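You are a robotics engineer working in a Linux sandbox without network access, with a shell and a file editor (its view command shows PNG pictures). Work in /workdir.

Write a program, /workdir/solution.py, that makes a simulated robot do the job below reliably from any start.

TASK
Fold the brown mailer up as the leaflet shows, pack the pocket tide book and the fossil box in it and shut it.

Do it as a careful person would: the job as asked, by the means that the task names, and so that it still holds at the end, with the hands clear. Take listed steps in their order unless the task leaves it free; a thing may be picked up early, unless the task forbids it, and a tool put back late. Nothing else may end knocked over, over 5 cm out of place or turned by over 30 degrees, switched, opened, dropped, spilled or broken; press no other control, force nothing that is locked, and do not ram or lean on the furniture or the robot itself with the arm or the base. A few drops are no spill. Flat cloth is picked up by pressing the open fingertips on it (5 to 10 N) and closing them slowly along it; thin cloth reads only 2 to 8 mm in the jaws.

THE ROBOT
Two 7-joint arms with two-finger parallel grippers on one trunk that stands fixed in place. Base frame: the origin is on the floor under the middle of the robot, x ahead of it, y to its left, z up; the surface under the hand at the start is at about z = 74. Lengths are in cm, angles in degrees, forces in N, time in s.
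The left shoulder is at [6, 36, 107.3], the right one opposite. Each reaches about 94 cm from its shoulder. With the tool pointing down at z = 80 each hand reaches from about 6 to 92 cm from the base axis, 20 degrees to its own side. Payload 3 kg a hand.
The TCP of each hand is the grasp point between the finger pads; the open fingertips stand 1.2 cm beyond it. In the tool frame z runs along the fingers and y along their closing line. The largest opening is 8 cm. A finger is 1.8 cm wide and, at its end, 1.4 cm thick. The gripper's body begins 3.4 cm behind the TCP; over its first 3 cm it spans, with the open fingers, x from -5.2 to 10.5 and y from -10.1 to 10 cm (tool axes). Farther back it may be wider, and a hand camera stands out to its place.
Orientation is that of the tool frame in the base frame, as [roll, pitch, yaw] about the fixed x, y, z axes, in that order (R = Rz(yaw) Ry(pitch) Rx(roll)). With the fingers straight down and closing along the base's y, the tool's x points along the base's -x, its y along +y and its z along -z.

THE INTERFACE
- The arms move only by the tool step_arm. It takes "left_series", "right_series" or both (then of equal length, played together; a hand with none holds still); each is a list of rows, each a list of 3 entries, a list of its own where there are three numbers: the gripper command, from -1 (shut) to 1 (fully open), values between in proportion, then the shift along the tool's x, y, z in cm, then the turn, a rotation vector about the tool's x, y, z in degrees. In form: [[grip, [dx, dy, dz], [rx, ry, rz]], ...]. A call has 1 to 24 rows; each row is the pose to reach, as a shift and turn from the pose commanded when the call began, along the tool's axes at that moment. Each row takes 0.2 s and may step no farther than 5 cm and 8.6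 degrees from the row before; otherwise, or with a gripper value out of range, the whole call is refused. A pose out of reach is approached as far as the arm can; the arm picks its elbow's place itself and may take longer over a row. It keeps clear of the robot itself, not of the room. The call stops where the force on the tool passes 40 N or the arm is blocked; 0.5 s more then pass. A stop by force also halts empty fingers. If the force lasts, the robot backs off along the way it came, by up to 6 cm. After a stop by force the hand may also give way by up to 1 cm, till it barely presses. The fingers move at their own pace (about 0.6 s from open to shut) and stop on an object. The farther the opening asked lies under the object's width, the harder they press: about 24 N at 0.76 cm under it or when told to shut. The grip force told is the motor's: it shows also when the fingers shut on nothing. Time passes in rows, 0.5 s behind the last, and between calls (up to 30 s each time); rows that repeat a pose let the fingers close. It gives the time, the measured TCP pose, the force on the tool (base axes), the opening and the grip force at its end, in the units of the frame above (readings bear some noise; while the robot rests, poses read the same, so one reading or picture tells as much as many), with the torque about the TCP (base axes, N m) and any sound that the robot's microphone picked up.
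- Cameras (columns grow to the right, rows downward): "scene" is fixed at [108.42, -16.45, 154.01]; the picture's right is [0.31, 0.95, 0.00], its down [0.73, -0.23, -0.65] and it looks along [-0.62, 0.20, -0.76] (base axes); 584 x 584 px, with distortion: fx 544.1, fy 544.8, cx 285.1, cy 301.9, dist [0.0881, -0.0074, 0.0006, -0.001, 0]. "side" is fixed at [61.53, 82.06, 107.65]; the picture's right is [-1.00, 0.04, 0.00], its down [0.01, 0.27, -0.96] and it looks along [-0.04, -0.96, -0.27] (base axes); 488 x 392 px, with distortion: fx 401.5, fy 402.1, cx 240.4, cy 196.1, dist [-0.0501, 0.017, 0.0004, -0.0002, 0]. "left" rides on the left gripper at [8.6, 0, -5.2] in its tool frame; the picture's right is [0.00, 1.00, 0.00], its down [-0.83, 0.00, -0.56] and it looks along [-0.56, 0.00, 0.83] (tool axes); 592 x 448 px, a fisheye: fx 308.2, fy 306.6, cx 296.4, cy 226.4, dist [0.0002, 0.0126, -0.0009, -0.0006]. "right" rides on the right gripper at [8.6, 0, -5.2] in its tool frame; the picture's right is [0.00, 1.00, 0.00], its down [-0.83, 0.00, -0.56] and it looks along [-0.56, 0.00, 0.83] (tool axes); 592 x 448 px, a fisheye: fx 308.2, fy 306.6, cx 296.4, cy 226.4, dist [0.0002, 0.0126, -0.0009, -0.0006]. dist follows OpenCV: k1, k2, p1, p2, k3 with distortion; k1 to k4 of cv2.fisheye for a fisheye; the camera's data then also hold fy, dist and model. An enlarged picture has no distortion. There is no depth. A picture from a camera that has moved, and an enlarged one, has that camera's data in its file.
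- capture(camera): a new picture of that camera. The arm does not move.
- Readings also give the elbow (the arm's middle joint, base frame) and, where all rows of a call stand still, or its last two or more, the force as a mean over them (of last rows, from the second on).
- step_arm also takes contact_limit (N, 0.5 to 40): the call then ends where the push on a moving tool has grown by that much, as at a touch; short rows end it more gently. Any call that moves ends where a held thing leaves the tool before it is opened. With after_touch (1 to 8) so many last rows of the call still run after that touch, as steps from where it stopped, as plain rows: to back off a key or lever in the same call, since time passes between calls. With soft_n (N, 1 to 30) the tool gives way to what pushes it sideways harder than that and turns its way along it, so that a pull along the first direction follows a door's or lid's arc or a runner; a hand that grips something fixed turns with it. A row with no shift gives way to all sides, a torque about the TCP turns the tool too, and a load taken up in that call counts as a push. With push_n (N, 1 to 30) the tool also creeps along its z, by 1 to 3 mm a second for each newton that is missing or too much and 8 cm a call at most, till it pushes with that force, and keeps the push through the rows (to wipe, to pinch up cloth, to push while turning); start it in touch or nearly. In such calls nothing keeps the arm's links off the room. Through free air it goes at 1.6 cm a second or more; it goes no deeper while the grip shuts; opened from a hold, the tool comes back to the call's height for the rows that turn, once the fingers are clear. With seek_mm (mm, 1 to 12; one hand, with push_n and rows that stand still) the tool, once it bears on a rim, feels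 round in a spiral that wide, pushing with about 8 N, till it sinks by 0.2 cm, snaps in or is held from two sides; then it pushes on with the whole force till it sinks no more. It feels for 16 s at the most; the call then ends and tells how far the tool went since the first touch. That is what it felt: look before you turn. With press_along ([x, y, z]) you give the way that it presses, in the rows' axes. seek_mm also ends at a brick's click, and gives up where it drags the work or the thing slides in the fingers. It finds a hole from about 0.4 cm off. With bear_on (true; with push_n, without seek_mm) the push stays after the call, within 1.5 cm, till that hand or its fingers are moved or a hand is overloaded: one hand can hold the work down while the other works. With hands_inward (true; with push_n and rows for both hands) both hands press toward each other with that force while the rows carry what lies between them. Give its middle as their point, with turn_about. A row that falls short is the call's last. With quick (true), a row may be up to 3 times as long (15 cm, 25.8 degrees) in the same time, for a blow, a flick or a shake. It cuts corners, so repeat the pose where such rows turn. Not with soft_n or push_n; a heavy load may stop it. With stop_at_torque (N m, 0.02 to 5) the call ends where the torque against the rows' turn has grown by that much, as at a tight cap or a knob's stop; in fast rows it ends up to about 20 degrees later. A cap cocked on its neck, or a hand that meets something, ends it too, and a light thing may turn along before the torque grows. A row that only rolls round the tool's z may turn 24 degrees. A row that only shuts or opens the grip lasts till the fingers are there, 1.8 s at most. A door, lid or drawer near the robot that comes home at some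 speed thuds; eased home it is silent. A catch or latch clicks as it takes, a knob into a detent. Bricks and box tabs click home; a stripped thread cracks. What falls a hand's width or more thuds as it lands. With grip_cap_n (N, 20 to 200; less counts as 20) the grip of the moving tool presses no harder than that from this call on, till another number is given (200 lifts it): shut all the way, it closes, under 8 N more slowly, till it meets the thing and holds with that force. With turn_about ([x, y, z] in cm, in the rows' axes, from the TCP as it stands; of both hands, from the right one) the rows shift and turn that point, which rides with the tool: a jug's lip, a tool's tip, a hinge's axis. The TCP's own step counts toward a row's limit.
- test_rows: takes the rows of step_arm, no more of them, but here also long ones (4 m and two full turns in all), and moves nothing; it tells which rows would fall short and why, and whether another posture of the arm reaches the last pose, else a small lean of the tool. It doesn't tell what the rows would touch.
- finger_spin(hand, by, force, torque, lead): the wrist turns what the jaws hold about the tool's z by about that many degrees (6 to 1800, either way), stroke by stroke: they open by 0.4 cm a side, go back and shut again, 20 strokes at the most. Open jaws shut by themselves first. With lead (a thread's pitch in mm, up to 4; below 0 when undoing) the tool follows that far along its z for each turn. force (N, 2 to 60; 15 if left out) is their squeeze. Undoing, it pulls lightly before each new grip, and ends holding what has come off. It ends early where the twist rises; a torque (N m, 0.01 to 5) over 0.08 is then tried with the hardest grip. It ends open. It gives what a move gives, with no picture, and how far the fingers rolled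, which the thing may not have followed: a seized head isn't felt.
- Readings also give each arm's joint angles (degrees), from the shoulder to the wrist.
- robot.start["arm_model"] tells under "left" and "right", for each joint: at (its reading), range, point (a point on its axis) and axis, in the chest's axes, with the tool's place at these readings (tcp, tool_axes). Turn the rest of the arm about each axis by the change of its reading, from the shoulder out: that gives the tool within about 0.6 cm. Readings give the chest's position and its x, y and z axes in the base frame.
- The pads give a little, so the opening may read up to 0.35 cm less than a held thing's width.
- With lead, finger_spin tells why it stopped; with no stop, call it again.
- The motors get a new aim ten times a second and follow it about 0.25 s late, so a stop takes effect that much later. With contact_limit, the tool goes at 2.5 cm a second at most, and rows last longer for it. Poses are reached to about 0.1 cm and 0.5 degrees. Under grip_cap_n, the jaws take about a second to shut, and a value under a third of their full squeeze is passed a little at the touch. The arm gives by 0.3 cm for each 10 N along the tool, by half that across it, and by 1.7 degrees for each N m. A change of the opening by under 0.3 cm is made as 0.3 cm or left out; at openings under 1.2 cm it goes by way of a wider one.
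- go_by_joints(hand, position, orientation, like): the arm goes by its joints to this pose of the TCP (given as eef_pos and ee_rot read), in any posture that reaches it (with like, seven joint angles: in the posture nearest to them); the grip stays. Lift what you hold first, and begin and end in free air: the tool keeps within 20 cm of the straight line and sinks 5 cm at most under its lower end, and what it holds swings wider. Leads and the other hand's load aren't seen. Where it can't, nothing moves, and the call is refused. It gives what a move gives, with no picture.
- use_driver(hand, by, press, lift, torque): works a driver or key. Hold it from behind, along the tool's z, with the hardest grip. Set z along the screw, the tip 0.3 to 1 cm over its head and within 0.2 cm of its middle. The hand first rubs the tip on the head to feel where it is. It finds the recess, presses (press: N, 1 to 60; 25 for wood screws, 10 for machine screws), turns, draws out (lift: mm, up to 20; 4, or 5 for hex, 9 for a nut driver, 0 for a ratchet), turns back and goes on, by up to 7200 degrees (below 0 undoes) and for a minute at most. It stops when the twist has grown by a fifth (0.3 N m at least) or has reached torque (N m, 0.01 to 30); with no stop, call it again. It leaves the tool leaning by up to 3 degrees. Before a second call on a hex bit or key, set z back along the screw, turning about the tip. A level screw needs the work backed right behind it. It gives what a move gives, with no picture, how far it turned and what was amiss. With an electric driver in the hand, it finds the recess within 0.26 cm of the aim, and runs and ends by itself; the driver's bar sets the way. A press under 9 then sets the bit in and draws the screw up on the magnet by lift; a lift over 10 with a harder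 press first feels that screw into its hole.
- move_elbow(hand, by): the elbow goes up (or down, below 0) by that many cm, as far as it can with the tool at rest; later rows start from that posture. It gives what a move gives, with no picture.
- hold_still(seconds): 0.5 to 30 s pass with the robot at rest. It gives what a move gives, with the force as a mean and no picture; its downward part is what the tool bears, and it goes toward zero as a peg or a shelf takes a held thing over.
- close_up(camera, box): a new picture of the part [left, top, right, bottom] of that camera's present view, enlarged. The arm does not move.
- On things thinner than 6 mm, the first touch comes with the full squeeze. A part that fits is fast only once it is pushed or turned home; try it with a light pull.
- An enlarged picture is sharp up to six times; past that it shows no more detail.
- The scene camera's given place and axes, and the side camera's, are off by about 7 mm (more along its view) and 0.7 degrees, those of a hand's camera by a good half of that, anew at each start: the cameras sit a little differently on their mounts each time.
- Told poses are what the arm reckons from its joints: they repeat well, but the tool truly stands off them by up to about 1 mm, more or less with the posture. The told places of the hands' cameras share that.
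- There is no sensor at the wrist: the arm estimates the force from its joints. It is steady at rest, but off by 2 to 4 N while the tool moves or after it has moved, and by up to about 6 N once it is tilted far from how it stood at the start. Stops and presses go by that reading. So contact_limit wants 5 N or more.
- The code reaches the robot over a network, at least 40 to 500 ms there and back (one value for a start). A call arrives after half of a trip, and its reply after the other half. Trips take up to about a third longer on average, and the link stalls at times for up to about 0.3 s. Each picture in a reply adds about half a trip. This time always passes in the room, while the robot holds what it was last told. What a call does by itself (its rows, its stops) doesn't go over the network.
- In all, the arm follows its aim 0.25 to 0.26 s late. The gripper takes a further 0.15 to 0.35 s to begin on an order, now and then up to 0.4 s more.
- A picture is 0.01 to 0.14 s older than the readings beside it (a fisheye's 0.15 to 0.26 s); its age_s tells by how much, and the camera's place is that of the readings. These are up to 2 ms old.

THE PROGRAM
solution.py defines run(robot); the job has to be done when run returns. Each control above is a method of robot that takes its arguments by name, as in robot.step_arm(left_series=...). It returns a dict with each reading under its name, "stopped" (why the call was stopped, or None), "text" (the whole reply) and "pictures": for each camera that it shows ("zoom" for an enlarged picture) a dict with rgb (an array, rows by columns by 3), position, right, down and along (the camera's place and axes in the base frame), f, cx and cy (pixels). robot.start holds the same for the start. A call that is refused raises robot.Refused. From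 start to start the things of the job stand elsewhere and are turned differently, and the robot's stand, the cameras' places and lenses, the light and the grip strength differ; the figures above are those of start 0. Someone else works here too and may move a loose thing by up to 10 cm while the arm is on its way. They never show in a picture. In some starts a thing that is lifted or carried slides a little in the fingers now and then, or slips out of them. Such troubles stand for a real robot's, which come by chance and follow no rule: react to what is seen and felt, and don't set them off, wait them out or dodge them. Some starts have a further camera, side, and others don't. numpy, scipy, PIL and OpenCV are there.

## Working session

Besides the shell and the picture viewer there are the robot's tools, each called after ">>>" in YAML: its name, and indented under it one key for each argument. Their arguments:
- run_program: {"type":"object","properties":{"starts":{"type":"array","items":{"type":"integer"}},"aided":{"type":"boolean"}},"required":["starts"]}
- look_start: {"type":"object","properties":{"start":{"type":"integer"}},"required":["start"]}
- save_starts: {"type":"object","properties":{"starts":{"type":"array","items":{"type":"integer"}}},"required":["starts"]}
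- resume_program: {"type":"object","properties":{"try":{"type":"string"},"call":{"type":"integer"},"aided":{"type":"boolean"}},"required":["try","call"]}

Start 0 reads:
clock: 0.0
left_eef_pos: [56.57, 20.75, 98.88]
left_ee_rot: [180.0, 0.0, -180.0]
left_wrist_force: [-0.1, -0.1, 0.1]
left_moment: [0.0, -0.03, 0.0]
left_finger_gap: 8.01
left_grasp_force: 0.0
left_joint angles: [11.7, 2.5, 5.1, 128.4, -0.3, 49.1, 17.1]
left_elbow: [15.2, 33.29, 138.52]
right_eef_pos: [57.79, -16.18, 103.24]
right_ee_rot: [-180.0, 0.0, -179.9]
right_wrist_force: [-0.1, -0.2, -0.3]
right_moment: [0.04, -0.01, -0.01]
right_finger_gap: 8.01
right_grasp_force: 0.1
right_joint angles: [16.0, 3.4, 5.0, 120.2, -0.4, 56.4, 21.1]
right_elbow: [15.49, -32.5, 138.39]
chest position: [-0.01, 0.0, 107.29]
chest axes: [[1.0, 0.0004, 0.0], [-0.0004, 1.0, 0.0], [0.0, 0.0, 1.0]]
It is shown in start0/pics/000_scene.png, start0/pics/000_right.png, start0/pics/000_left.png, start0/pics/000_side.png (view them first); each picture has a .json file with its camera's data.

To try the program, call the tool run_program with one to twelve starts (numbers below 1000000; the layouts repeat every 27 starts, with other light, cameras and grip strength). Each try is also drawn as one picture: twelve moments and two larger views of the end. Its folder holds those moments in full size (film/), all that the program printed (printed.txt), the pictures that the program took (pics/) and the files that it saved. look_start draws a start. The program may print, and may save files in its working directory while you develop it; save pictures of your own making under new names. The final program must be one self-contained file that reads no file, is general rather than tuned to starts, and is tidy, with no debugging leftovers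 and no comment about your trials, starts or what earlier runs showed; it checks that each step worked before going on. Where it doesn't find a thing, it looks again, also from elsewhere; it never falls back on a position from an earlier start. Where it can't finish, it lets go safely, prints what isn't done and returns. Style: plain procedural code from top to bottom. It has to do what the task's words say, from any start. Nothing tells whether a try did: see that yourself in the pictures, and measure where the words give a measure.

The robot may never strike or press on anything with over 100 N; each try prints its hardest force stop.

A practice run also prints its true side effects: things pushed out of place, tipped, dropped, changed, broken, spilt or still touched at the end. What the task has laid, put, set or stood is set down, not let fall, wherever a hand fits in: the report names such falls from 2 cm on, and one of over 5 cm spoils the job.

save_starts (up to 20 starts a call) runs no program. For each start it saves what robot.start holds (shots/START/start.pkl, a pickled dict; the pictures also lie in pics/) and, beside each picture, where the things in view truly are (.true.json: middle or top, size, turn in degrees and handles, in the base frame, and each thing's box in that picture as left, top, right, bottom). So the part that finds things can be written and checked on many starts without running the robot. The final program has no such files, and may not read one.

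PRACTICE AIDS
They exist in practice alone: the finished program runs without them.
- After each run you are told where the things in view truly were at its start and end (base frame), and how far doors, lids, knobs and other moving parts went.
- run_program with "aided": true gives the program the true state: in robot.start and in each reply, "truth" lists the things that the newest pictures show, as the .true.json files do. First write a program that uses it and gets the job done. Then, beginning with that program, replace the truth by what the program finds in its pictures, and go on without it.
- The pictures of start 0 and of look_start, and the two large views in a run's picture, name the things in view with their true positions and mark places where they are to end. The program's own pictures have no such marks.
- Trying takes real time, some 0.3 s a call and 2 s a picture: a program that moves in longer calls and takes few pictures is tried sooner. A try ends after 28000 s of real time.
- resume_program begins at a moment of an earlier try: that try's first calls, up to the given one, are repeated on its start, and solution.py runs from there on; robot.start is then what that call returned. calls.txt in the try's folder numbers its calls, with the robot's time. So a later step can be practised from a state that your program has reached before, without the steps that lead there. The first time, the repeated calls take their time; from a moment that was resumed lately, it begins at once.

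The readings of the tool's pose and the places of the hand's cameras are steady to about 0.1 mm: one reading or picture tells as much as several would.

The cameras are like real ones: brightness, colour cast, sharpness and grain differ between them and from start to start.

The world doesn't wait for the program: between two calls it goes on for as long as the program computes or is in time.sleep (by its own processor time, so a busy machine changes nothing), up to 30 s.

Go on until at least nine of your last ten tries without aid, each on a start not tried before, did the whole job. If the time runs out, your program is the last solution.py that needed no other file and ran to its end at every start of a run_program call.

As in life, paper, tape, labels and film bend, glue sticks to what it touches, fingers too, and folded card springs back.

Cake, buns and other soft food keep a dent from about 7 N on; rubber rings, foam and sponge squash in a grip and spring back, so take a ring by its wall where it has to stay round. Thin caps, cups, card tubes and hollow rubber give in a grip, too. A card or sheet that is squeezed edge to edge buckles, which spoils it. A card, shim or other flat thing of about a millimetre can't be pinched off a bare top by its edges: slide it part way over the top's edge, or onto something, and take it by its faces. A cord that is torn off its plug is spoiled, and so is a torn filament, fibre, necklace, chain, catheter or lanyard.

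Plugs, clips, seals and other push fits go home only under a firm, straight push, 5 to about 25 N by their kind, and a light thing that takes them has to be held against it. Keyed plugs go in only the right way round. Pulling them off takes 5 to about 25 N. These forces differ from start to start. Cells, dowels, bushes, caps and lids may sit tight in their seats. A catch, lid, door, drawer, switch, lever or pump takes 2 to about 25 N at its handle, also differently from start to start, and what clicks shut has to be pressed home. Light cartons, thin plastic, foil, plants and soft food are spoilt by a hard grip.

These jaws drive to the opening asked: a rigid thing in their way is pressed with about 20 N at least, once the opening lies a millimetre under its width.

```bash
cd /workdir; ls -laR . | head -50; cat start0/pics/*.json; nproc; free -g; python3 -V; pip list 2>/dev/null
```

```text
.:
total 16
drwxr-xr-x  4 agent agent 4096 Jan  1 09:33 .
drwxr-xr-x 22 root  root  4096 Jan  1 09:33 ..
drwxr-xr-x  2 agent agent 4096 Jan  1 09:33 pics
drwxr-xr-x  3 agent agent 4096 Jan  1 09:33 start0

./pics:
total 8
drwxr-xr-x 2 agent agent 4096 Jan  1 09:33 .
drwxr-xr-x 4 agent agent 4096 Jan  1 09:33 ..

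./start0:
total 12
drwxr-xr-x 3 agent agent 4096 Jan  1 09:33 .
drwxr-xr-x 4 agent agent 4096 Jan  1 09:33 ..
drwxr-xr-x 2 agent agent 4096 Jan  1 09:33 pics

./start0/pics:
total 1624
drwxr-xr-x 2 agent agent   4096 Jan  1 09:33 .
drwxr-xr-x 3 agent agent   4096 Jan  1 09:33 ..
-rw-r--r-- 1 agent agent    266 Jan  1  1970 000_left.json
-rw-r--r-- 1 agent agent 419165 Jan  1  1970 000_left.png
-rw-r--r-- 1 agent agent    270 Jan  1  1970 000_right.json
-rw-r--r-- 1 agent agent 364861 Jan  1  1970 000_right.png
-rw-r--r-- 1 agent agent    275 Jan  1  1970 000_scene.json
-rw-r--r-- 1 agent agent 523324 Jan  1  1970 000_scene.png
-rw-r--r-- 1 agent agent    274 Jan  1  1970 000_side.json
-rw-r--r-- 1 agent agent 320969 Jan  1  1970 000_side.png
{"position": [47.92, 20.76, 104.13], "right": [0.0, 1.0, 0.0016], "down": [0.827, -0.0008, 0.5621], "along": [0.5621, 0.0013, -0.8271], "f": 308.2, "cx": 296.4, "cy": 226.4, "fy": 306.6, "dist": [0.0002, 0.0126, -0.0009, -0.0006], "model": "fisheye", "age_s": 0.231}{"position": [49.14, -16.23, 108.4], "right": [-0.0014, 1.0, 0.0004], "down": [0.8273, 0.0009, 0.5618], "along": [0.5618, 0.0011, -0.8273], "f": 308.2, "cx": 296.4, "cy": 226.4, "fy": 306.6, "dist": [0.0002, 0.0126, -0.0009, -0.0006], "model": "fisheye", "age_s": 0.221}{"position": [108.42, -16.45, 154.01], "right": [0.3071, 0.9517, 0.0], "down": [0.7257, -0.2342, -0.6469], "along": [-0.6157, 0.1987, -0.7625], "f": 544.1, "cx": 285.1, "cy": 301.9, "fy": 544.8, "dist": [0.0881, -0.0074, 0.0006, -0.001, 0], "model": "radial", "age_s": 0.116}{"position": [61.53, 82.06, 107.65], "right": [-0.9991, 0.0421, 0.0], "down": [0.0113, 0.2685, -0.9632], "along": [-0.0405, -0.9624, -0.2687], "f": 401.5, "cx": 240.4, "cy": 196.1, "fy": 402.1, "dist": [-0.0501, 0.017, 0.0004, -0.0002, 0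], "model": "radial", "age_s": 0.106}2
               total        used        free      shared  buff/cache   available
Mem:               3           0           3           0           0           3
Swap:              0           0           0
Python 3.13.15
```

View /workdir/start0/pics/000_scene.png

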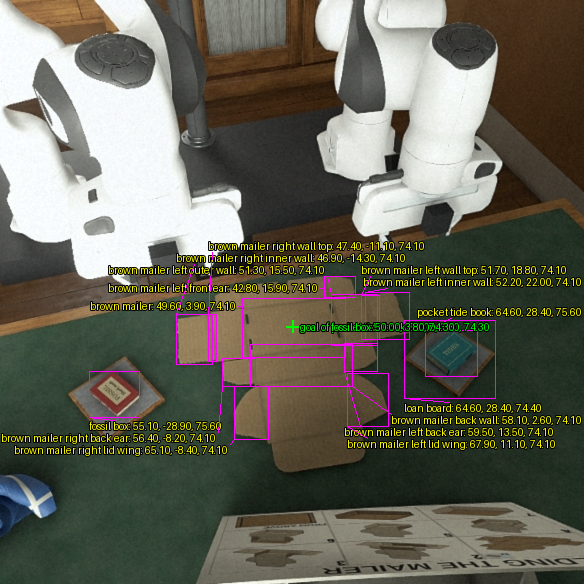

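View /workdir/start0/pics/000_right.png

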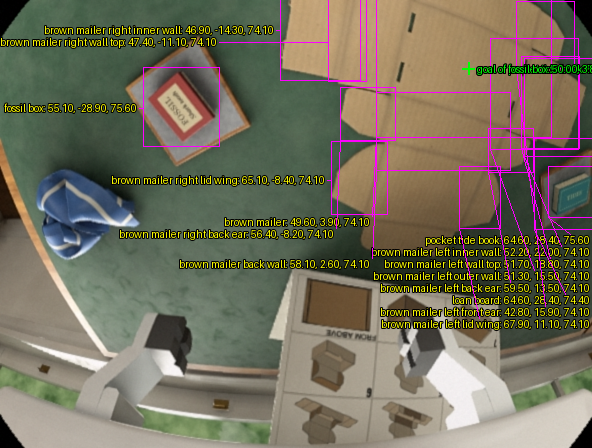

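View /workdir/start0/pics/000_left.png

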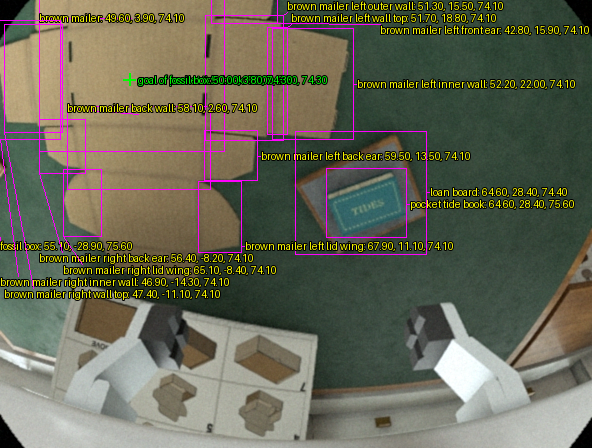

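View /workdir/start0/pics/000_side.png

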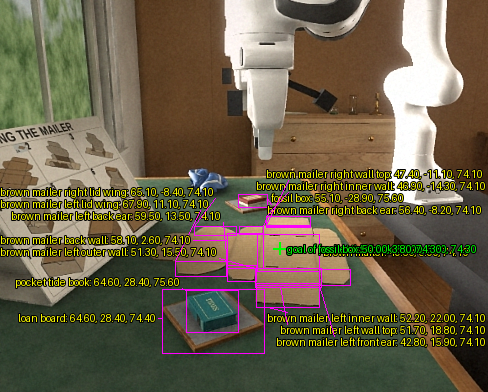

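>>> save_starts:
  starts: [0,1,2,3,4,5,6,7,8,9,10,11,12,13]

```text
shots/0: start.pkl, pics/000_scene.true.json, pics/000_right.true.json, pics/000_left.true.json, pics/000_side.true.json
shots/1: start.pkl, pics/000_scene.true.json, pics/000_right.true.json, pics/000_left.true.json, pics/000_side.true.json
shots/2: start.pkl, pics/000_scene.true.json, pics/000_right.true.json, pics/000_left.true.json, pics/000_side.true.json
shots/3: start.pkl, pics/000_scene.true.json, pics/000_right.true.json, pics/000_left.true.json, pics/000_side.true.json
shots/4: start.pkl, pics/000_scene.true.json, pics/000_right.true.json, pics/000_left.true.json, pics/000_side.true.json
shots/5: start.pkl, pics/000_scene.true.json, pics/000_right.true.json, pics/000_left.true.json, pics/000_side.true.json
shots/6: start.pkl, pics/000_scene.true.json, pics/000_right.true.json, pics/000_left.true.json, pics/000_side.true.json
shots/7: start.pkl, pics/000_scene.true.json, pics/000_right.true.json, pics/000_left.true.json, pics/000_side.true.json
shots/8: start.pkl, pics/000_scene.true.json, pics/000_right.true.json, pics/000_left.true.json, pics/000_side.true.json
shots/9: start.pkl, pics/000_scene.true.json, pics/000_right.true.json, pics/000_left.true.json, pics/000_side.true.json
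shots/10: start.pkl, pics/000_scene.true.json, pics/000_right.true.json, pics/000_left.true.json, pics/000_side.true.json
shots/11: start.pkl, pics/000_scene.true.json, pics/000_right.true.json, pics/000_left.true.json, pics/000_side.true.json
shots/12: start.pkl, pics/000_scene.true.json, pics/000_right.true.json, pics/000_left.true.json, pics/000_side.true.json
shots/13: start.pkl, pics/000_scene.true.json, pics/000_right.true.json, pics/000_left.true.json, pics/000_side.true.json
```

```bash
cd /workdir; find . -type f | head -40; python3 -c "
import numpy, scipy, cv2, PIL; print(numpy.__version__, scipy.__version__, cv2.__version__, PIL.__version__)
try:
    import matplotlib; print(matplotlib.__version__)
except Exception as e: print(e)
try:
    import mujoco; print(mujoco.__version__)
except Exception as e: print(e)
"
```

```text
./shots/3/start.pkl
./shots/3/pics/000_scene.png
./shots/3/pics/000_left.json
./shots/3/pics/000_left.png
./shots/3/pics/000_side.true.json
./shots/3/pics/000_scene.json
./shots/3/pics/000_scene.true.json
./shots/3/pics/000_right.true.json
./shots/3/pics/000_right.png
./shots/3/pics/000_left.true.json
./shots/3/pics/000_side.json
./shots/3/pics/000_right.json
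./shots/3/pics/000_side.png
./shots/8/start.pkl
./shots/8/pics/000_scene.png
./shots/8/pics/000_left.json
./shots/8/pics/000_left.png
./shots/8/pics/000_side.true.json
./shots/8/pics/000_scene.json
./shots/8/pics/000_scene.true.json
./shots/8/pics/000_right.true.json
./shots/8/pics/000_right.png
./shots/8/pics/000_left.true.json
./shots/8/pics/000_side.json
./shots/8/pics/000_right.json
./shots/8/pics/000_side.png
./shots/5/start.pkl
./shots/5/pics/000_scene.png
./shots/5/pics/000_left.json
./shots/5/pics/000_left.png
./shots/5/pics/000_side.true.json
./shots/5/pics/000_scene.json
./shots/5/pics/000_scene.true.json
./shots/5/pics/000_right.true.json
./shots/5/pics/000_right.png
./shots/5/pics/000_left.true.json
./shots/5/pics/000_side.json
./shots/5/pics/000_right.json
./shots/5/pics/000_side.png
./shots/9/start.pkl
2.3.5 1.16.1 4.12.0 12.3.0
No module named 'matplotlib'
3.10.0
```

```bash
cd /workdir; cat shots/0/pics/000_scene.true.json | python3 -m json.tool --compact | sed 's/},{/},\n{/g'; python3 -c "
import pickle
s=pickle.load(open('shots/0/start.pkl','rb'))
for k,v in s.items():
    if k=='pictures':
        for c,p in v.items(): print(c,{a:(b if a!='rgb' else b.shape) for a,b in p.items()})
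    else: print(k,':',v)
"
```

```text
{"time_s":0.0,"things":[{"name":"brown mailer","centre":[49.6,3.9,74.1],"size":[17.6,11.3,0.3],"yaw":-98.0,"tilt":0,"foot_top_z":[74.0,74.3],"box":[242,298,345,357]},
{"name":"pocket tide book","centre":[64.6,28.4,75.6],"size":[7.6,5.2,1.7],"yaw":113.0,"tilt":0,"foot_top_z":[74.8,76.5],"box":[425,330,477,376]},
{"name":"brown mailer inside","top":[50.0,3.8,74.3],"size":[13.2,8.6],"yaw":-98.0},
{"name":"fossil box","centre":[55.1,-28.9,75.6],"size":[6.6,4.8,1.7],"yaw":-147.0,"tilt":0,"foot_top_z":[74.8,76.5],"box":[89,371,139,417]},
{"name":"brown mailer left inner wall","centre":[52.2,22.0,74.1],"handles":[[52.5,24.1,74.1]],"moves":"turns","axis":[0.99,-0.14,0.0],"pivot":[51.8,19.1,74.1],"now":0.0,"shut_open":[90.0,0.0],"box":[365,292,409,339]},
{"name":"brown mailer left wall top","centre":[51.7,18.8,74.1],"moves":"turns","axis":[0.99,-0.14,0.0],"pivot":[51.7,18.4,74.1],"now":0.0,"shut_open":[90.0,0.0],"box":[361,295,379,339]},
{"name":"brown mailer left outer wall","centre":[51.3,15.5,74.1],"moves":"turns","axis":[0.99,-0.14,0.0],"pivot":[50.8,12.6,74.1],"now":-0.0,"shut_open":[90.0,0.0],"box":[331,294,377,345]},
{"name":"brown mailer left back ear","centre":[59.5,13.5,74.1],"handles":[[59.4,15.5,74.1]],"moves":"turns","axis":[0.99,-0.14,0.0],"pivot":[59.4,11.0,74.1],"now":0.0,"shut_open":[90.0,0.0],"box":[344,343,377,371]},
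{"name":"loan board","centre":[64.6,28.4,74.4],"size":[11.0,12.0,0.8],"yaw":29.0,"tilt":0,"foot_top_z":[74.0,74.8],"box":[404,320,495,398]},
{"name":"brown mailer left front ear","centre":[42.8,15.9,74.1],"handles":[[43.4,17.8,74.1]],"moves":"turns","axis":[0.99,-0.14,0.0],"pivot":[42.2,13.5,74.1],"now":-0.0,"shut_open":[90.0,0.0],"box":[324,276,355,297]},
{"name":"brown mailer left lid wing","centre":[67.9,11.1,74.1],"handles":[[69.4,13.0,74.1]],"moves":"turns","axis":[0.99,-0.14,0.0],"pivot":[67.4,9.0,74.1],"now":0.0,"shut_open":[90.0,0.0],"box":[347,373,388,426]},
{"name":"brown mailer right back ear","centre":[56.4,-8.2,74.1],"handles":[[55.7,-10.1,74.1]],"moves":"turns","axis":[-0.99,0.14,0.0],"pivot":[56.9,-5.8,74.1],"now":0.0,"shut_open":[90.0,0.0],"box":[222,358,255,386]},
{"name":"brown mailer back wall","centre":[58.1,2.6,74.1],"moves":"turns","axis":[-0.14,-0.99,0.0],"pivot":[55.2,3.0,74.1],"now":-0.0,"shut_open":[90.0,0.0],"box":[250,344,352,386]},
{"name":"brown mailer right lid wing","centre":[65.1,-8.4,74.1],"handles":[[65.9,-10.6,74.1]],"moves":"turns","axis":[-0.99,0.14,0.0],"pivot":[65.2,-6.2,74.1],"now":0.0,"shut_open":[90.0,0.0],"box":[234,386,268,439]},
{"name":"brown mailer right inner wall","centre":[46.9,-14.3,74.1],"handles":[[46.6,-16.4,74.1]],"moves":"turns","axis":[-0.99,0.14,0.0],"pivot":[47.3,-11.4,74.1],"now":0.0,"shut_open":[90.0,0.0],"box":[176,314,212,364]},
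{"name":"brown mailer right wall top","centre":[47.4,-11.1,74.1],"moves":"turns","axis":[-0.99,0.14,0.0],"pivot":[47.4,-10.7,74.1],"now":0.0,"shut_open":[90.0,0.0],"box":[208,314,216,361]}]}
stopped : None
text : clock: 0.0
left_eef_pos: [56.57, 20.75, 98.88]
left_ee_rot: [180.0, 0.0, -180.0]
left_wrist_force: [-0.1, -0.1, 0.1]
left_moment: [0.0, -0.03, 0.0]
left_finger_gap: 8.01
left_grasp_force: 0.0
left_joint angles: [11.7, 2.5, 5.1, 128.4, -0.3, 49.1, 17.1]
left_elbow: [15.2, 33.29, 138.52]
right_eef_pos: [57.79, -16.18, 103.24]
right_ee_rot: [-180.0, 0.0, -179.9]
right_wrist_force: [-0.1, -0.2, -0.3]
right_moment: [0.04, -0.01, -0.01]
right_finger_gap: 8.01
right_grasp_force: 0.1
right_joint angles: [16.0, 3.4, 5.0, 120.2, -0.4, 56.4, 21.1]
right_elbow: [15.49, -32.5, 138.39]
chest position: [-0.01, 0.0, 107.29]
chest axes: [[1.0, 0.0004, 0.0], [-0.0004, 1.0, 0.0], [0.0, 0.0, 1.0]]
clock : 0.0
left_eef_pos : [56.57, 20.75, 98.88]
left_ee_rot : [180.0, 0.0, -180.0]
left_wrist_force : [-0.1, -0.1, 0.1]
left_moment : [0.0, -0.03, 0.0]
left_finger_gap : 8.01
left_grasp_force : 0.0
left_joint angles : [11.7, 2.5, 5.1, 128.4, -0.3, 49.1, 17.1]
left_elbow : [15.2, 33.29, 138.52]
right_eef_pos : [57.79, -16.18, 103.24]
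right_ee_rot : [-180.0, 0.0, -179.9]
right_wrist_force : [-0.1, -0.2, -0.3]
right_moment : [0.04, -0.01, -0.01]
right_finger_gap : 8.01
right_grasp_force : 0.1
right_joint angles : [16.0, 3.4, 5.0, 120.2, -0.4, 56.4, 21.1]
right_elbow : [15.49, -32.5, 138.39]
chest position : [-0.01, 0.0, 107.29]
chest axes : [[1.0, 0.0004, 0.0], [-0.0004, 1.0, 0.0], [0.0, 0.0, 1.0]]
scene {'position': array([108.42, -16.45, 154.01]), 'right': array([0.3071, 0.9517, 0.    ]), 'down': array([ 0.7257, -0.2342, -0.6469]), 'along': array([-0.6157,  0.1987, -0.7625]), 'f': 544.1, 'cx': 285.1, 'cy': 301.9, 'fy': 544.8, 'dist': array([ 0.0881, -0.0074,  0.0006, -0.001 ,  0.    ]), 'model': 'radial', 'age_s': 0.116, 'rgb': (584, 584, 3)}
right {'position': array([ 49.14, -16.23, 108.4 ]), 'right': array([-1.4e-03,  1.0e+00,  4.0e-04]), 'down': array([0.8273, 0.0009, 0.5618]), 'along': array([ 0.5618,  0.0011, -0.8273]), 'f': 308.2, 'cx': 296.4, 'cy': 226.4, 'fy': 306.6, 'dist': array([ 0.0002,  0.0126, -0.0009, -0.0006]), 'model': 'fisheye', 'age_s': 0.221, 'rgb': (448, 592, 3)}
left {'position': array([ 47.92,  20.76, 104.13]), 'right': array([0.    , 1.    , 0.0016]), 'down': array([ 8.270e-01, -8.000e-04,  5.621e-01]), 'along': array([ 0.5621,  0.0013, -0.8271]), 'f': 308.2, 'cx': 296.4, 'cy': 226.4, 'fy': 306.6, 'dist': array([ 0.0002,  0.0126, -0.0009, -0.0006]), 'model': 'fisheye', 'age_s': 0.231, 'rgb': (448, 592, 3)}
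side {'position': array([ 61.53,  82.06, 107.65]), 'right': array([-0.9991,  0.0421,  0.    ]), 'down': array([ 0.0113,  0.2685, -0.9632]), 'along': array([-0.0405, -0.9624, -0.2687]), 'f': 401.5, 'cx': 240.4, 'cy': 196.1, 'fy': 402.1, 'dist': array([-0.0501,  0.017 ,  0.0004, -0.0002,  0.    ]), 'model': 'radial', 'age_s': 0.106, 'rgb': (392, 488, 3)}
arm_model : {'left': {'at': [11.71, 2.54, 5.14, 128.39, -0.34, 49.12, 17.07], 'range': [[-164.0, 164.0], [-99.0, 99.0], [-164.0, 164.0], [6.0, 174.0], [-164.0, 164.0], [-33.0, 179.0], [-209.0, 119.0]], 'point': [[6.0, 36.0, 0.0], [6.0, 36.0, 0.0], [7.37, 35.72, 31.57], [15.26, 33.33, 31.21], [48.18, 23.28, 12.29], [48.18, 23.28, 12.29], [56.59, 20.7, 1.58]], 'axis': [[0.0, 0.0, -1.0], [0.203, 0.9792, 0.0], [-0.0434, 0.009, -0.999], [0.2898, 0.9571, -0.004], [-0.7224, 0.2215, 0.655], [0.2935, 0.956, 0.0005], [0.0006, -0.0007, 1.0]], 'slides': [False, False, False, False, False, False, False], 'tcp': [56.58, 20.71, -8.42], 'tool_axes': [[-1.0, 0.0, 0.0006], [0.0, 1.0, 0.0007], [-0.0006, 0.0007, -1.0]]}, 'right': {'at': [16.02, 3.43, 4.97, 120.22, -0.37, 56.41, 21.12], 'range': [[-164.0, 164.0], [-99.0, 99.0], [-164.0, 164.0], [6.0, 174.0], [-164.0, 164.0], [-33.0, 179.0], [-209.0, 119.0]], 'point': [[6.0, -36.0, 0.0], [6.0, -36.0, 0.0], [7.82, -35.48, 31.54], [15.51, -32.53, 31.05], [49.6, -19.37, 16.65], [49.6, -19.37, 16.65], [57.79, -16.2, 5.94]], 'axis': [[0.0, 0.0, 1.0], [-0.276, 0.9612, 0.0], [0.0576, 0.0165, 0.9982], [-0.3581, 0.9337, 0.0052], [0.7763, 0.3008, -0.554], [-0.3614, 0.9324, -0.0002], [-0.0008, -0.0005, -1.0]], 'slides': [False, False, False, False, False, False, False], 'tcp': [57.78, -16.2, -4.06], 'tool_axes': [[-1.0, -0.0011, 0.0008], [-0.0011, 1.0, -0.0005], [-0.0008, -0.0005, -1.0]]}}
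```

```bash
cd /workdir; mkdir -p tmp; python3 -c "
from PIL import Image
ims=[Image.open(f'shots/{i}/pics/000_scene.png') for i in range(14)]
print([i.size for i in ims])
W=Image.new('RGB',(4*500,3*500))
for i,im in enumerate(ims[:12]):
    im=im.copy(); im.thumbnail((500,500)); W.paste(im,((i%4)*500,(i//4)*500))
W.save('tmp/m.png')
"
```

```text
[(584, 584), (584, 584), (584, 584), (584, 584), (584, 584), (584, 584), (584, 584), (584, 584), (584, 584), (584, 584), (584, 584), (584, 584), (584, 584), (584, 584)]
```

View /workdir/tmp/m.png

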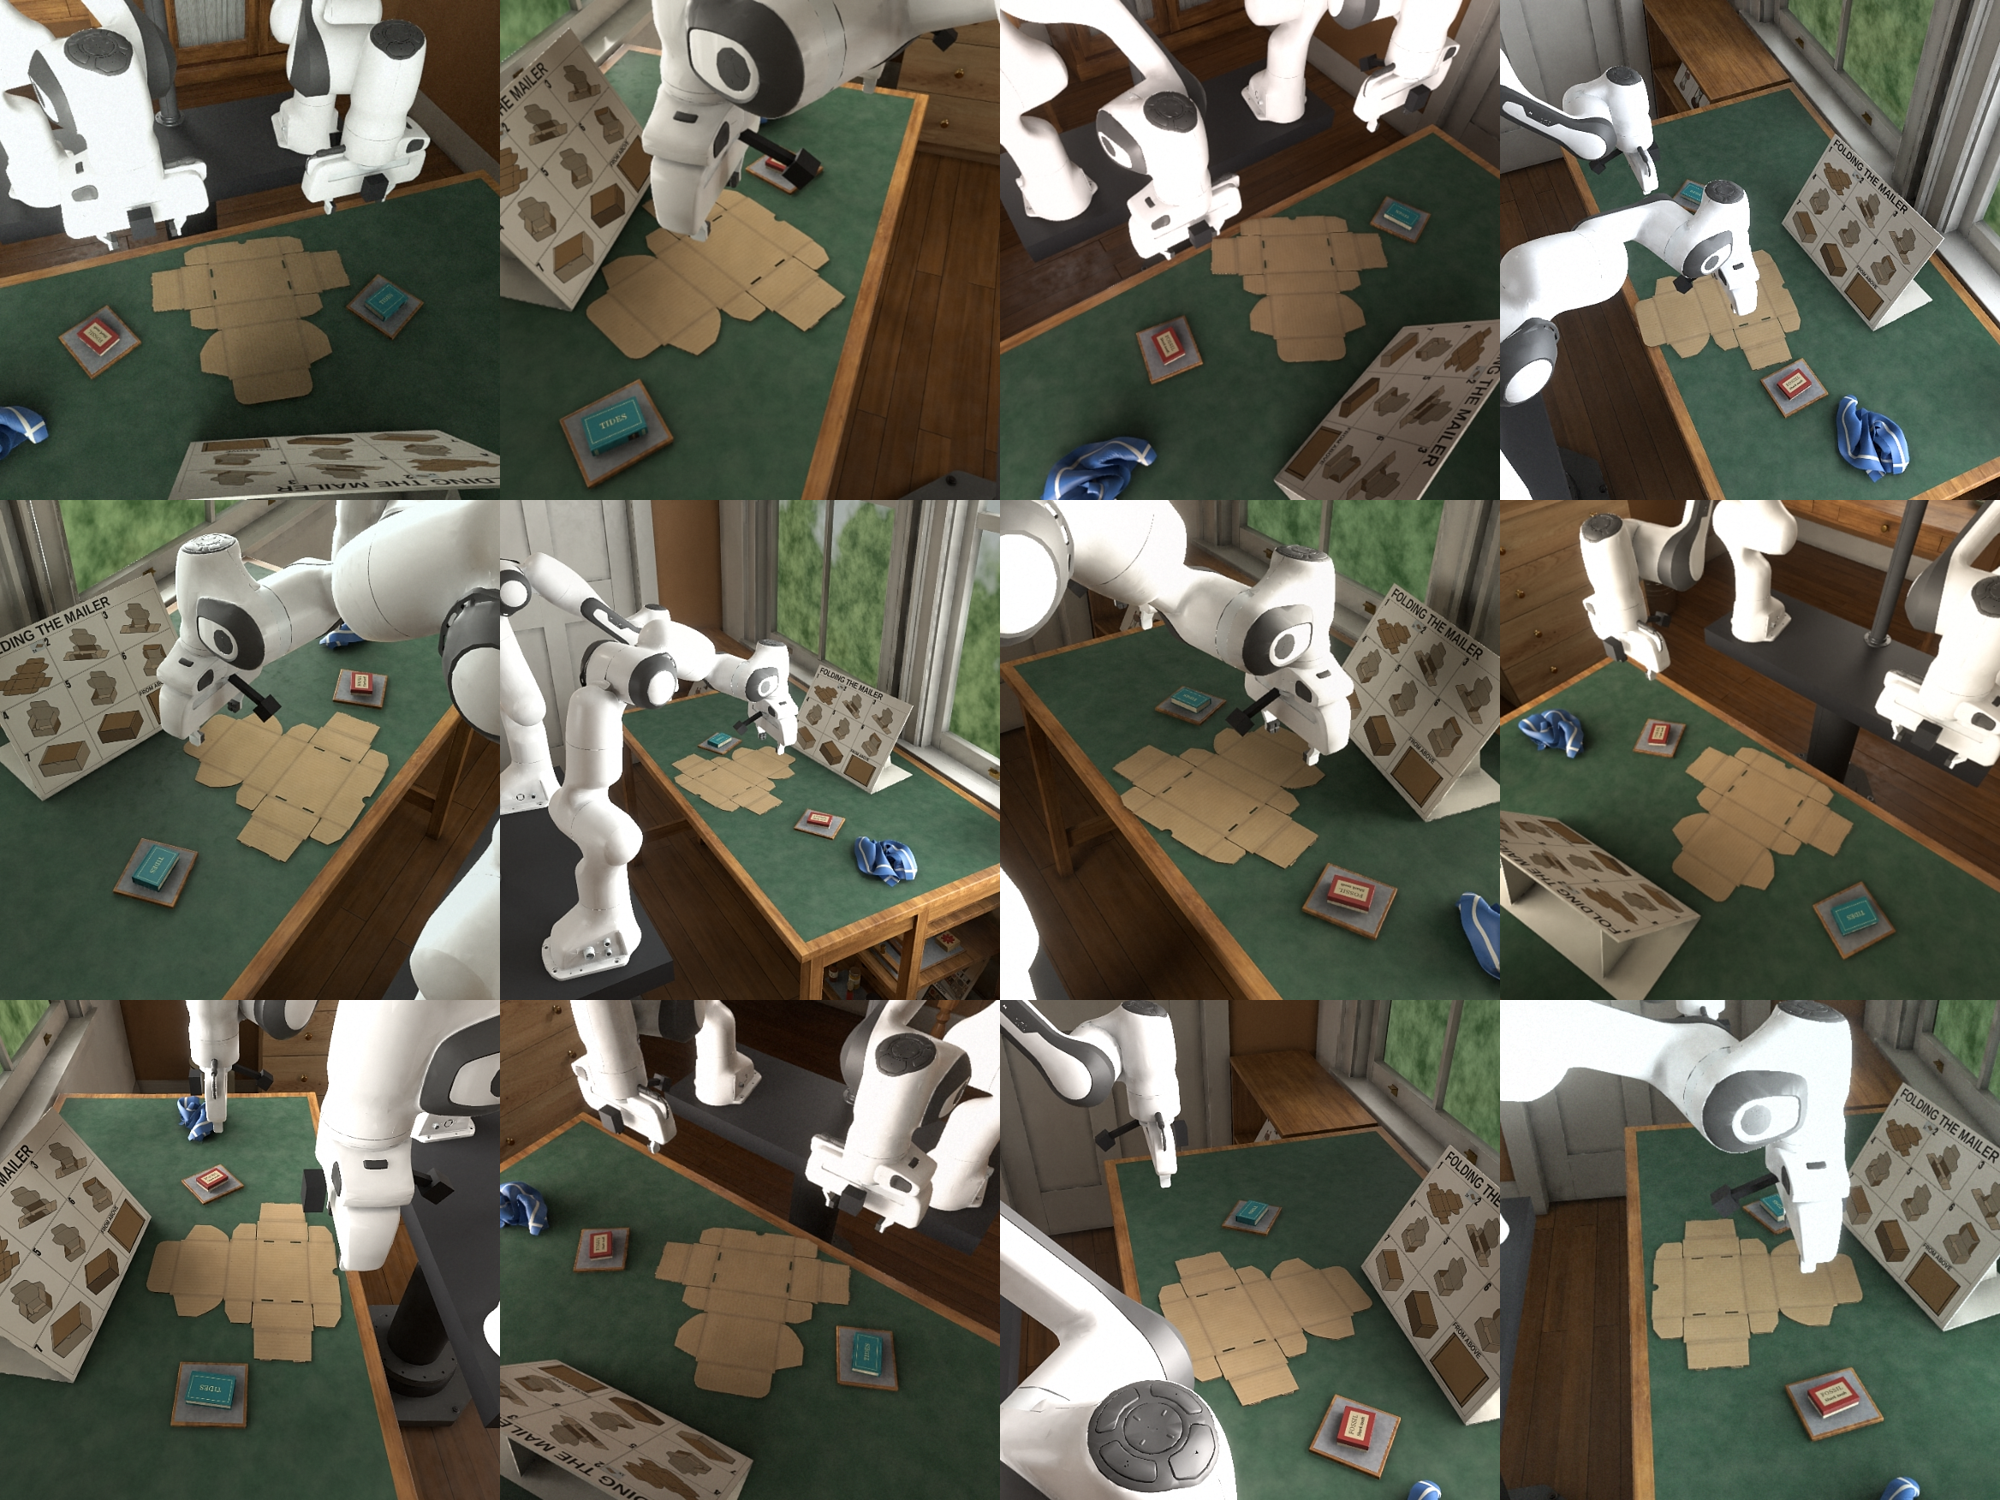

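```bash
cd /workdir; cat > tmp/tab.py <<'E'
import json,glob,pickle,sys,os
for i in sorted(int(x) for x in os.listdir('shots')):
    T={}
    for f in glob.glob(f'shots/{i}/pics/*.true.json'):
        for t in json.load(open(f))['things']:
            T.setdefault(t['name'],[]).append(t)
    s=pickle.load(open(f'shots/{i}/start.pkl','rb'))
    print(i, list(s['pictures']), s['left_eef_pos'], s['right_eef_pos'], s['chest position'])
    for n,v in T.items():
        if 'wall' in n or 'ear' in n or 'wing' in n: continue
        t=v[0]; print('   ',n,{k:x for k,x in t.items() if k not in('name','box','tilt')})
E
python3 tmp/tab.py
```

```text
0 ['scene', 'right', 'left', 'side'] [56.57, 20.75, 98.88] [57.79, -16.18, 103.24] [-0.01, 0.0, 107.29]
    brown mailer {'centre': [49.6, 3.9, 74.1], 'size': [17.6, 11.3, 0.3], 'yaw': -98.0, 'foot_top_z': [74.0, 74.3]}
    pocket tide book {'centre': [64.6, 28.4, 75.6], 'size': [7.6, 5.2, 1.7], 'yaw': 113.0, 'foot_top_z': [74.8, 76.5]}
    brown mailer inside {'top': [50.0, 3.8, 74.3], 'size': [13.2, 8.6], 'yaw': -98.0}
    fossil box {'centre': [55.1, -28.9, 75.6], 'size': [6.6, 4.8, 1.7], 'yaw': -147.0, 'foot_top_z': [74.8, 76.5]}
    loan board {'centre': [64.6, 28.4, 74.4], 'size': [11.0, 12.0, 0.8], 'yaw': 29.0, 'foot_top_z': [74.0, 74.8]}
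1 ['scene', 'right', 'left', 'side'] [56.38, 11.41, 106.68] [46.55, -33.83, 100.83] [0.0, -0.01, 107.29]
    brown mailer {'centre': [63.6, -12.7, 74.1], 'size': [17.6, 11.3, 0.3], 'yaw': -26.0, 'foot_top_z': [74.0, 74.3]}
    pocket tide book {'centre': [66.8, 25.9, 75.6], 'size': [7.6, 5.2, 1.7], 'yaw': -135.0, 'foot_top_z': [74.8, 76.5]}
    brown mailer inside {'top': [63.8, -12.3, 74.3], 'size': [13.2, 8.6], 'yaw': -26.0}
    fossil box {'centre': [61.9, -37.5, 75.6], 'size': [6.6, 4.8, 1.7], 'yaw': -15.0, 'foot_top_z': [74.8, 76.5]}
    loan board {'centre': [61.9, -37.5, 74.4], 'size': [11.0, 12.0, 0.8], 'yaw': -112.0, 'foot_top_z': [74.0, 74.8]}
    brown mailer lid {'centre': [71.1, 2.6, 74.1], 'moves': 'turns', 'axis': [0.9, -0.44, 0.0], 'pivot': [68.7, -2.3, 74.1], 'now': -0.0, 'shut_open': [90.0, 0.0]}
    brown mailer tuck flap {'centre': [74.7, 9.8, 74.1], 'handles': [[75.5, 11.5, 74.1]], 'moves': 'turns', 'axis': [0.9, -0.44, 0.0], 'pivot': [73.6, 7.5, 74.1], 'now': -0.0, 'shut_open': [90.0, 0.0]}
2 ['scene', 'right', 'left', 'side'] [52.55, 26.61, 104.67] [52.95, -21.23, 97.66] [-0.01, 0.0, 107.29]
    brown mailer {'centre': [53.9, 5.7, 74.1], 'size': [17.6, 11.3, 0.3], 'yaw': -121.0, 'foot_top_z': [74.0, 74.3]}
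    pocket tide book {'centre': [60.0, 34.4, 75.6], 'size': [7.6, 5.2, 1.7], 'yaw': -162.0, 'foot_top_z': [74.8, 76.5]}
    brown mailer inside {'top': [54.2, 5.5, 74.3], 'size': [13.2, 8.6], 'yaw': -121.0}
    fossil box {'centre': [58.8, -32.4, 75.6], 'size': [6.6, 4.8, 1.7], 'yaw': -3.0, 'foot_top_z': [74.8, 76.5]}
    loan board {'centre': [58.8, -32.4, 74.4], 'size': [11.0, 12.0, 0.8], 'yaw': -100.0, 'foot_top_z': [74.0, 74.8]}
    brown mailer lid {'centre': [68.6, -3.0, 74.1], 'moves': 'turns', 'axis': [-0.51, -0.86, 0.0], 'pivot': [63.8, -0.2, 74.1], 'now': -0.0, 'shut_open': [90.0, 0.0]}
3 ['scene', 'right', 'left', 'side'] [53.56, 26.15, 102.88] [58.7, -14.71, 104.34] [0.01, -0.01, 107.29]
    brown mailer {'centre': [70.6, 2.2, 74.1], 'size': [17.6, 11.3, 0.3], 'yaw': 84.0, 'foot_top_z': [74.0, 74.3]}
    pocket tide book {'centre': [72.7, 40.7, 75.6], 'size': [7.6, 5.2, 1.7], 'yaw': 125.0, 'foot_top_z': [74.8, 76.5]}
    brown mailer inside {'top': [70.2, 2.2, 74.3], 'size': [13.2, 8.6], 'yaw': 84.0}
    fossil box {'centre': [70.2, -26.4, 75.6], 'size': [6.6, 4.8, 1.7], 'yaw': 13.0, 'foot_top_z': [74.8, 76.5]}
    loan board {'centre': [70.2, -26.4, 74.4], 'size': [11.0, 12.0, 0.8], 'yaw': -84.0, 'foot_top_z': [74.0, 74.8]}
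    brown mailer lid {'centre': [53.6, 3.9, 74.1], 'moves': 'turns', 'axis': [0.1, 0.99, 0.0], 'pivot': [59.1, 3.4, 74.1], 'now': -0.0, 'shut_open': [90.0, 0.0]}
4 ['scene', 'right', 'left', 'side'] [53.66, 24.6, 103.16] [55.56, -20.17, 98.47] [0.01, 0.0, 107.3]
    brown mailer {'centre': [48.2, 1.3, 74.1], 'size': [17.6, 11.3, 0.3], 'yaw': -86.0, 'foot_top_z': [74.0, 74.3]}
    pocket tide book {'centre': [58.4, 36.8, 75.6], 'size': [7.6, 5.2, 1.7], 'yaw': 102.0, 'foot_top_z': [74.8, 76.5]}
    brown mailer inside {'top': [48.6, 1.3, 74.3], 'size': [13.2, 8.6], 'yaw': -86.0}
    fossil box {'centre': [54.7, -29.5, 75.6], 'size': [6.6, 4.8, 1.7], 'yaw': -62.0, 'foot_top_z': [74.8, 76.5]}
    loan board {'centre': [54.7, -29.5, 74.4], 'size': [11.0, 12.0, 0.8], 'yaw': -159.0, 'foot_top_z': [74.0, 74.8]}
5 ['scene', 'right', 'left', 'side'] [50.46, 37.25, 98.92] [60.67, -16.25, 102.89] [-0.01, -0.0, 107.29]
    brown mailer {'centre': [60.3, 12.8, 74.1], 'size': [17.6, 11.3, 0.3], 'yaw': -74.0, 'foot_top_z': [74.0, 74.3]}
    pocket tide book {'centre': [70.4, 36.7, 75.6], 'size': [7.6, 5.2, 1.7], 'yaw': -157.0, 'foot_top_z': [74.8, 76.5]}
    brown mailer inside {'top': [60.7, 12.9, 74.3], 'size': [13.2, 8.6], 'yaw': -74.0}
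    fossil box {'centre': [74.4, -21.6, 75.6], 'size': [6.6, 4.8, 1.7], 'yaw': -47.0, 'foot_top_z': [74.8, 76.5]}
    loan board {'centre': [70.4, 36.7, 74.4], 'size': [11.0, 12.0, 0.8], 'yaw': 119.0, 'foot_top_z': [74.0, 74.8]}
6 ['scene', 'right', 'left', 'side'] [50.73, 12.53, 105.78] [56.71, -25.8, 98.9] [0.01, 0.01, 107.3]
    brown mailer {'centre': [53.9, -6.5, 74.1], 'size': [17.6, 11.3, 0.3], 'yaw': -73.0, 'foot_top_z': [74.0, 74.3]}
    pocket tide book {'centre': [67.5, 23.3, 75.6], 'size': [7.6, 5.2, 1.7], 'yaw': 110.0, 'foot_top_z': [74.8, 76.5]}
    brown mailer inside {'top': [54.3, -6.4, 74.3], 'size': [13.2, 8.6], 'yaw': -73.0}
    fossil box {'centre': [59.9, -39.3, 75.6], 'size': [6.6, 4.8, 1.7], 'yaw': 126.0, 'foot_top_z': [74.8, 76.5]}
    loan board {'centre': [59.9, -39.3, 74.4], 'size': [11.0, 12.0, 0.8], 'yaw': 29.0, 'foot_top_z': [74.0, 74.8]}
7 ['scene', 'right', 'left', 'side'] [49.28, 38.2, 104.65] [64.72, -21.09, 101.58] [-0.01, -0.02, 107.29]
    brown mailer {'centre': [58.2, 11.3, 74.1], 'size': [17.6, 11.3, 0.3], 'yaw': -84.0, 'foot_top_z': [74.0, 74.3]}
    pocket tide book {'centre': [69.9, 43.0, 75.6], 'size': [7.6, 5.2, 1.7], 'yaw': -30.0, 'foot_top_z': [74.8, 76.5]}
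    brown mailer inside {'top': [58.6, 11.3, 74.3], 'size': [13.2, 8.6], 'yaw': -84.0}
    fossil box {'centre': [61.7, -22.6, 75.6], 'size': [6.6, 4.8, 1.7], 'yaw': -144.0, 'foot_top_z': [74.8, 76.5]}
    loan board {'centre': [61.7, -22.6, 74.4], 'size': [11.0, 12.0, 0.8], 'yaw': 119.0, 'foot_top_z': [74.0, 74.8]}
8 ['scene', 'right', 'left', 'side'] [44.88, 40.64, 106.81] [61.45, -4.12, 97.35] [0.0, 0.0, 107.3]
    brown mailer {'centre': [48.7, 18.8, 74.1], 'size': [17.6, 11.3, 0.3], 'yaw': -94.0, 'foot_top_z': [74.0, 74.3]}
    pocket tide book {'centre': [62.6, 46.0, 75.6], 'size': [7.6, 5.2, 1.7], 'yaw': -9.0, 'foot_top_z': [74.8, 76.5]}
    brown mailer inside {'top': [49.1, 18.8, 74.3], 'size': [13.2, 8.6], 'yaw': -94.0}
    fossil box {'centre': [64.3, -10.2, 75.6], 'size': [6.6, 4.8, 1.7], 'yaw': -139.0, 'foot_top_z': [74.8, 76.5]}
    loan board {'centre': [64.3, -10.2, 74.4], 'size': [11.0, 12.0, 0.8], 'yaw': 124.0, 'foot_top_z': [74.0, 74.8]}
    brown mailer lid {'centre': [65.7, 17.6, 74.1], 'moves': 'turns', 'axis': [-0.07, -1.0, 0.0], 'pivot': [60.2, 18.0, 74.1], 'now': -0.0, 'shut_open': [90.0, 0.0]}
    brown mailer tuck flap {'centre': [73.7, 17.0, 74.1], 'handles': [[75.5, 16.9, 74.1]], 'moves': 'turns', 'axis': [-0.07, -1.0, 0.0], 'pivot': [71.1, 17.2, 74.1], 'now': -0.0, 'shut_open': [90.0, 0.0]}
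9 ['scene', 'right', 'left', 'side'] [48.11, 28.99, 98.98] [56.84, -14.87, 99.88] [-0.01, -0.01, 107.29]
    brown mailer {'centre': [54.8, 12.2, 74.1], 'size': [17.6, 11.3, 0.3], 'yaw': -63.0, 'foot_top_z': [74.0, 74.3]}
    pocket tide book {'centre': [58.2, 41.6, 75.6], 'size': [7.6, 5.2, 1.7], 'yaw': -156.0, 'foot_top_z': [74.8, 76.5]}
    brown mailer inside {'top': [55.2, 12.4, 74.3], 'size': [13.2, 8.6], 'yaw': -63.0}
    fossil box {'centre': [70.1, -19.3, 75.6], 'size': [6.6, 4.8, 1.7], 'yaw': -134.0, 'foot_top_z': [74.8, 76.5]}
    loan board {'centre': [70.1, -19.3, 74.4], 'size': [11.0, 12.0, 0.8], 'yaw': 129.0, 'foot_top_z': [74.0, 74.8]}
10 ['scene', 'right', 'left', 'side'] [47.78, 19.6, 99.26] [38.27, -62.89, 99.41] [0.01, 0.0, 107.3]
    brown mailer {'centre': [56.3, 3.2, 74.1], 'size': [17.6, 11.3, 0.3], 'yaw': -84.0, 'foot_top_z': [74.0, 74.3]}
    pocket tide book {'centre': [69.4, 36.0, 75.6], 'size': [7.6, 5.2, 1.7], 'yaw': -130.0, 'foot_top_z': [74.8, 76.5]}
    brown mailer inside {'top': [56.7, 3.2, 74.3], 'size': [13.2, 8.6], 'yaw': -84.0}
    fossil box {'centre': [69.2, -28.3, 75.6], 'size': [6.6, 4.8, 1.7], 'yaw': 57.0, 'foot_top_z': [74.8, 76.5]}
    loan board {'centre': [69.4, 36.0, 74.4], 'size': [11.0, 12.0, 0.8], 'yaw': 146.0, 'foot_top_z': [74.0, 74.8]}
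    brown mailer lid {'centre': [73.3, 5.0, 74.1], 'moves': 'turns', 'axis': [0.11, -0.99, 0.0], 'pivot': [67.8, 4.4, 74.1], 'now': -0.0, 'shut_open': [90.0, 0.0]}
11 ['scene', 'right', 'left', 'side'] [56.02, 40.39, 106.06] [62.0, -19.05, 107.84] [0.01, -0.01, 107.3]
    brown mailer {'centre': [53.6, 12.6, 74.1], 'size': [17.6, 11.3, 0.3], 'yaw': -94.0, 'foot_top_z': [74.0, 74.3]}
    pocket tide book {'centre': [70.4, 34.1, 75.6], 'size': [7.6, 5.2, 1.7], 'yaw': 110.0, 'foot_top_z': [74.8, 76.5]}
    brown mailer inside {'top': [54.0, 12.5, 74.3], 'size': [13.2, 8.6], 'yaw': -94.0}
    fossil box {'centre': [69.0, -18.8, 75.6], 'size': [6.6, 4.8, 1.7], 'yaw': 17.0, 'foot_top_z': [74.8, 76.5]}
    loan board {'centre': [69.0, -18.8, 74.4], 'size': [11.0, 12.0, 0.8], 'yaw': -80.0, 'foot_top_z': [74.0, 74.8]}
12 ['scene', 'right', 'left', 'side'] [50.58, 33.79, 99.89] [56.18, -20.6, 103.96] [0.0, -0.01, 107.31]
    brown mailer {'centre': [50.1, 5.9, 74.1], 'size': [17.6, 11.3, 0.3], 'yaw': -96.0, 'foot_top_z': [74.0, 74.3]}
    pocket tide book {'centre': [56.7, 35.7, 75.6], 'size': [7.6, 5.2, 1.7], 'yaw': 145.0, 'foot_top_z': [74.8, 76.5]}
    brown mailer inside {'top': [50.5, 5.9, 74.3], 'size': [13.2, 8.6], 'yaw': -96.0}
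    fossil box {'centre': [61.5, -22.2, 75.6], 'size': [6.6, 4.8, 1.7], 'yaw': 71.0, 'foot_top_z': [74.8, 76.5]}
    loan board {'centre': [56.7, 35.7, 74.4], 'size': [11.0, 12.0, 0.8], 'yaw': 61.0, 'foot_top_z': [74.0, 74.8]}
13 ['scene', 'right', 'left', 'side'] [54.26, 28.57, 98.15] [47.85, -7.79, 100.94] [-0.01, 0.0, 107.29]
    brown mailer {'centre': [51.2, 9.9, 74.1], 'size': [17.6, 11.3, 0.3], 'yaw': -117.0, 'foot_top_z': [74.0, 74.3]}
    pocket tide book {'centre': [61.9, 39.3, 75.6], 'size': [7.6, 5.2, 1.7], 'yaw': 119.0, 'foot_top_z': [74.8, 76.5]}
    brown mailer inside {'top': [51.5, 9.7, 74.3], 'size': [13.2, 8.6], 'yaw': -117.0}
    fossil box {'centre': [52.1, -31.4, 75.6], 'size': [6.6, 4.8, 1.7], 'yaw': -112.0, 'foot_top_z': [74.8, 76.5]}
    loan board {'centre': [61.9, 39.3, 74.4], 'size': [11.0, 12.0, 0.8], 'yaw': 35.0, 'foot_top_z': [74.0, 74.8]}
```

```bash
cd /workdir; cat > solution.py <<'E'
import numpy as np
from PIL import Image
def run(robot):
    r=robot.close_up(camera='scene', box=[0,90,230,360])
    Image.fromarray(r['pictures']['zoom']['rgb']).save('leaf0.png')
    print(r['text'])
    for k,b in enumerate([[0,90,130,220],[90,80,220,210],[0,200,130,330],[90,170,220,300]]):
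        r=robot.close_up(camera='scene', box=b)
        Image.fromarray(r['pictures']['zoom']['rgb']).save(f'leaf{k+1}.png')
E
```

```text
(no output)
```

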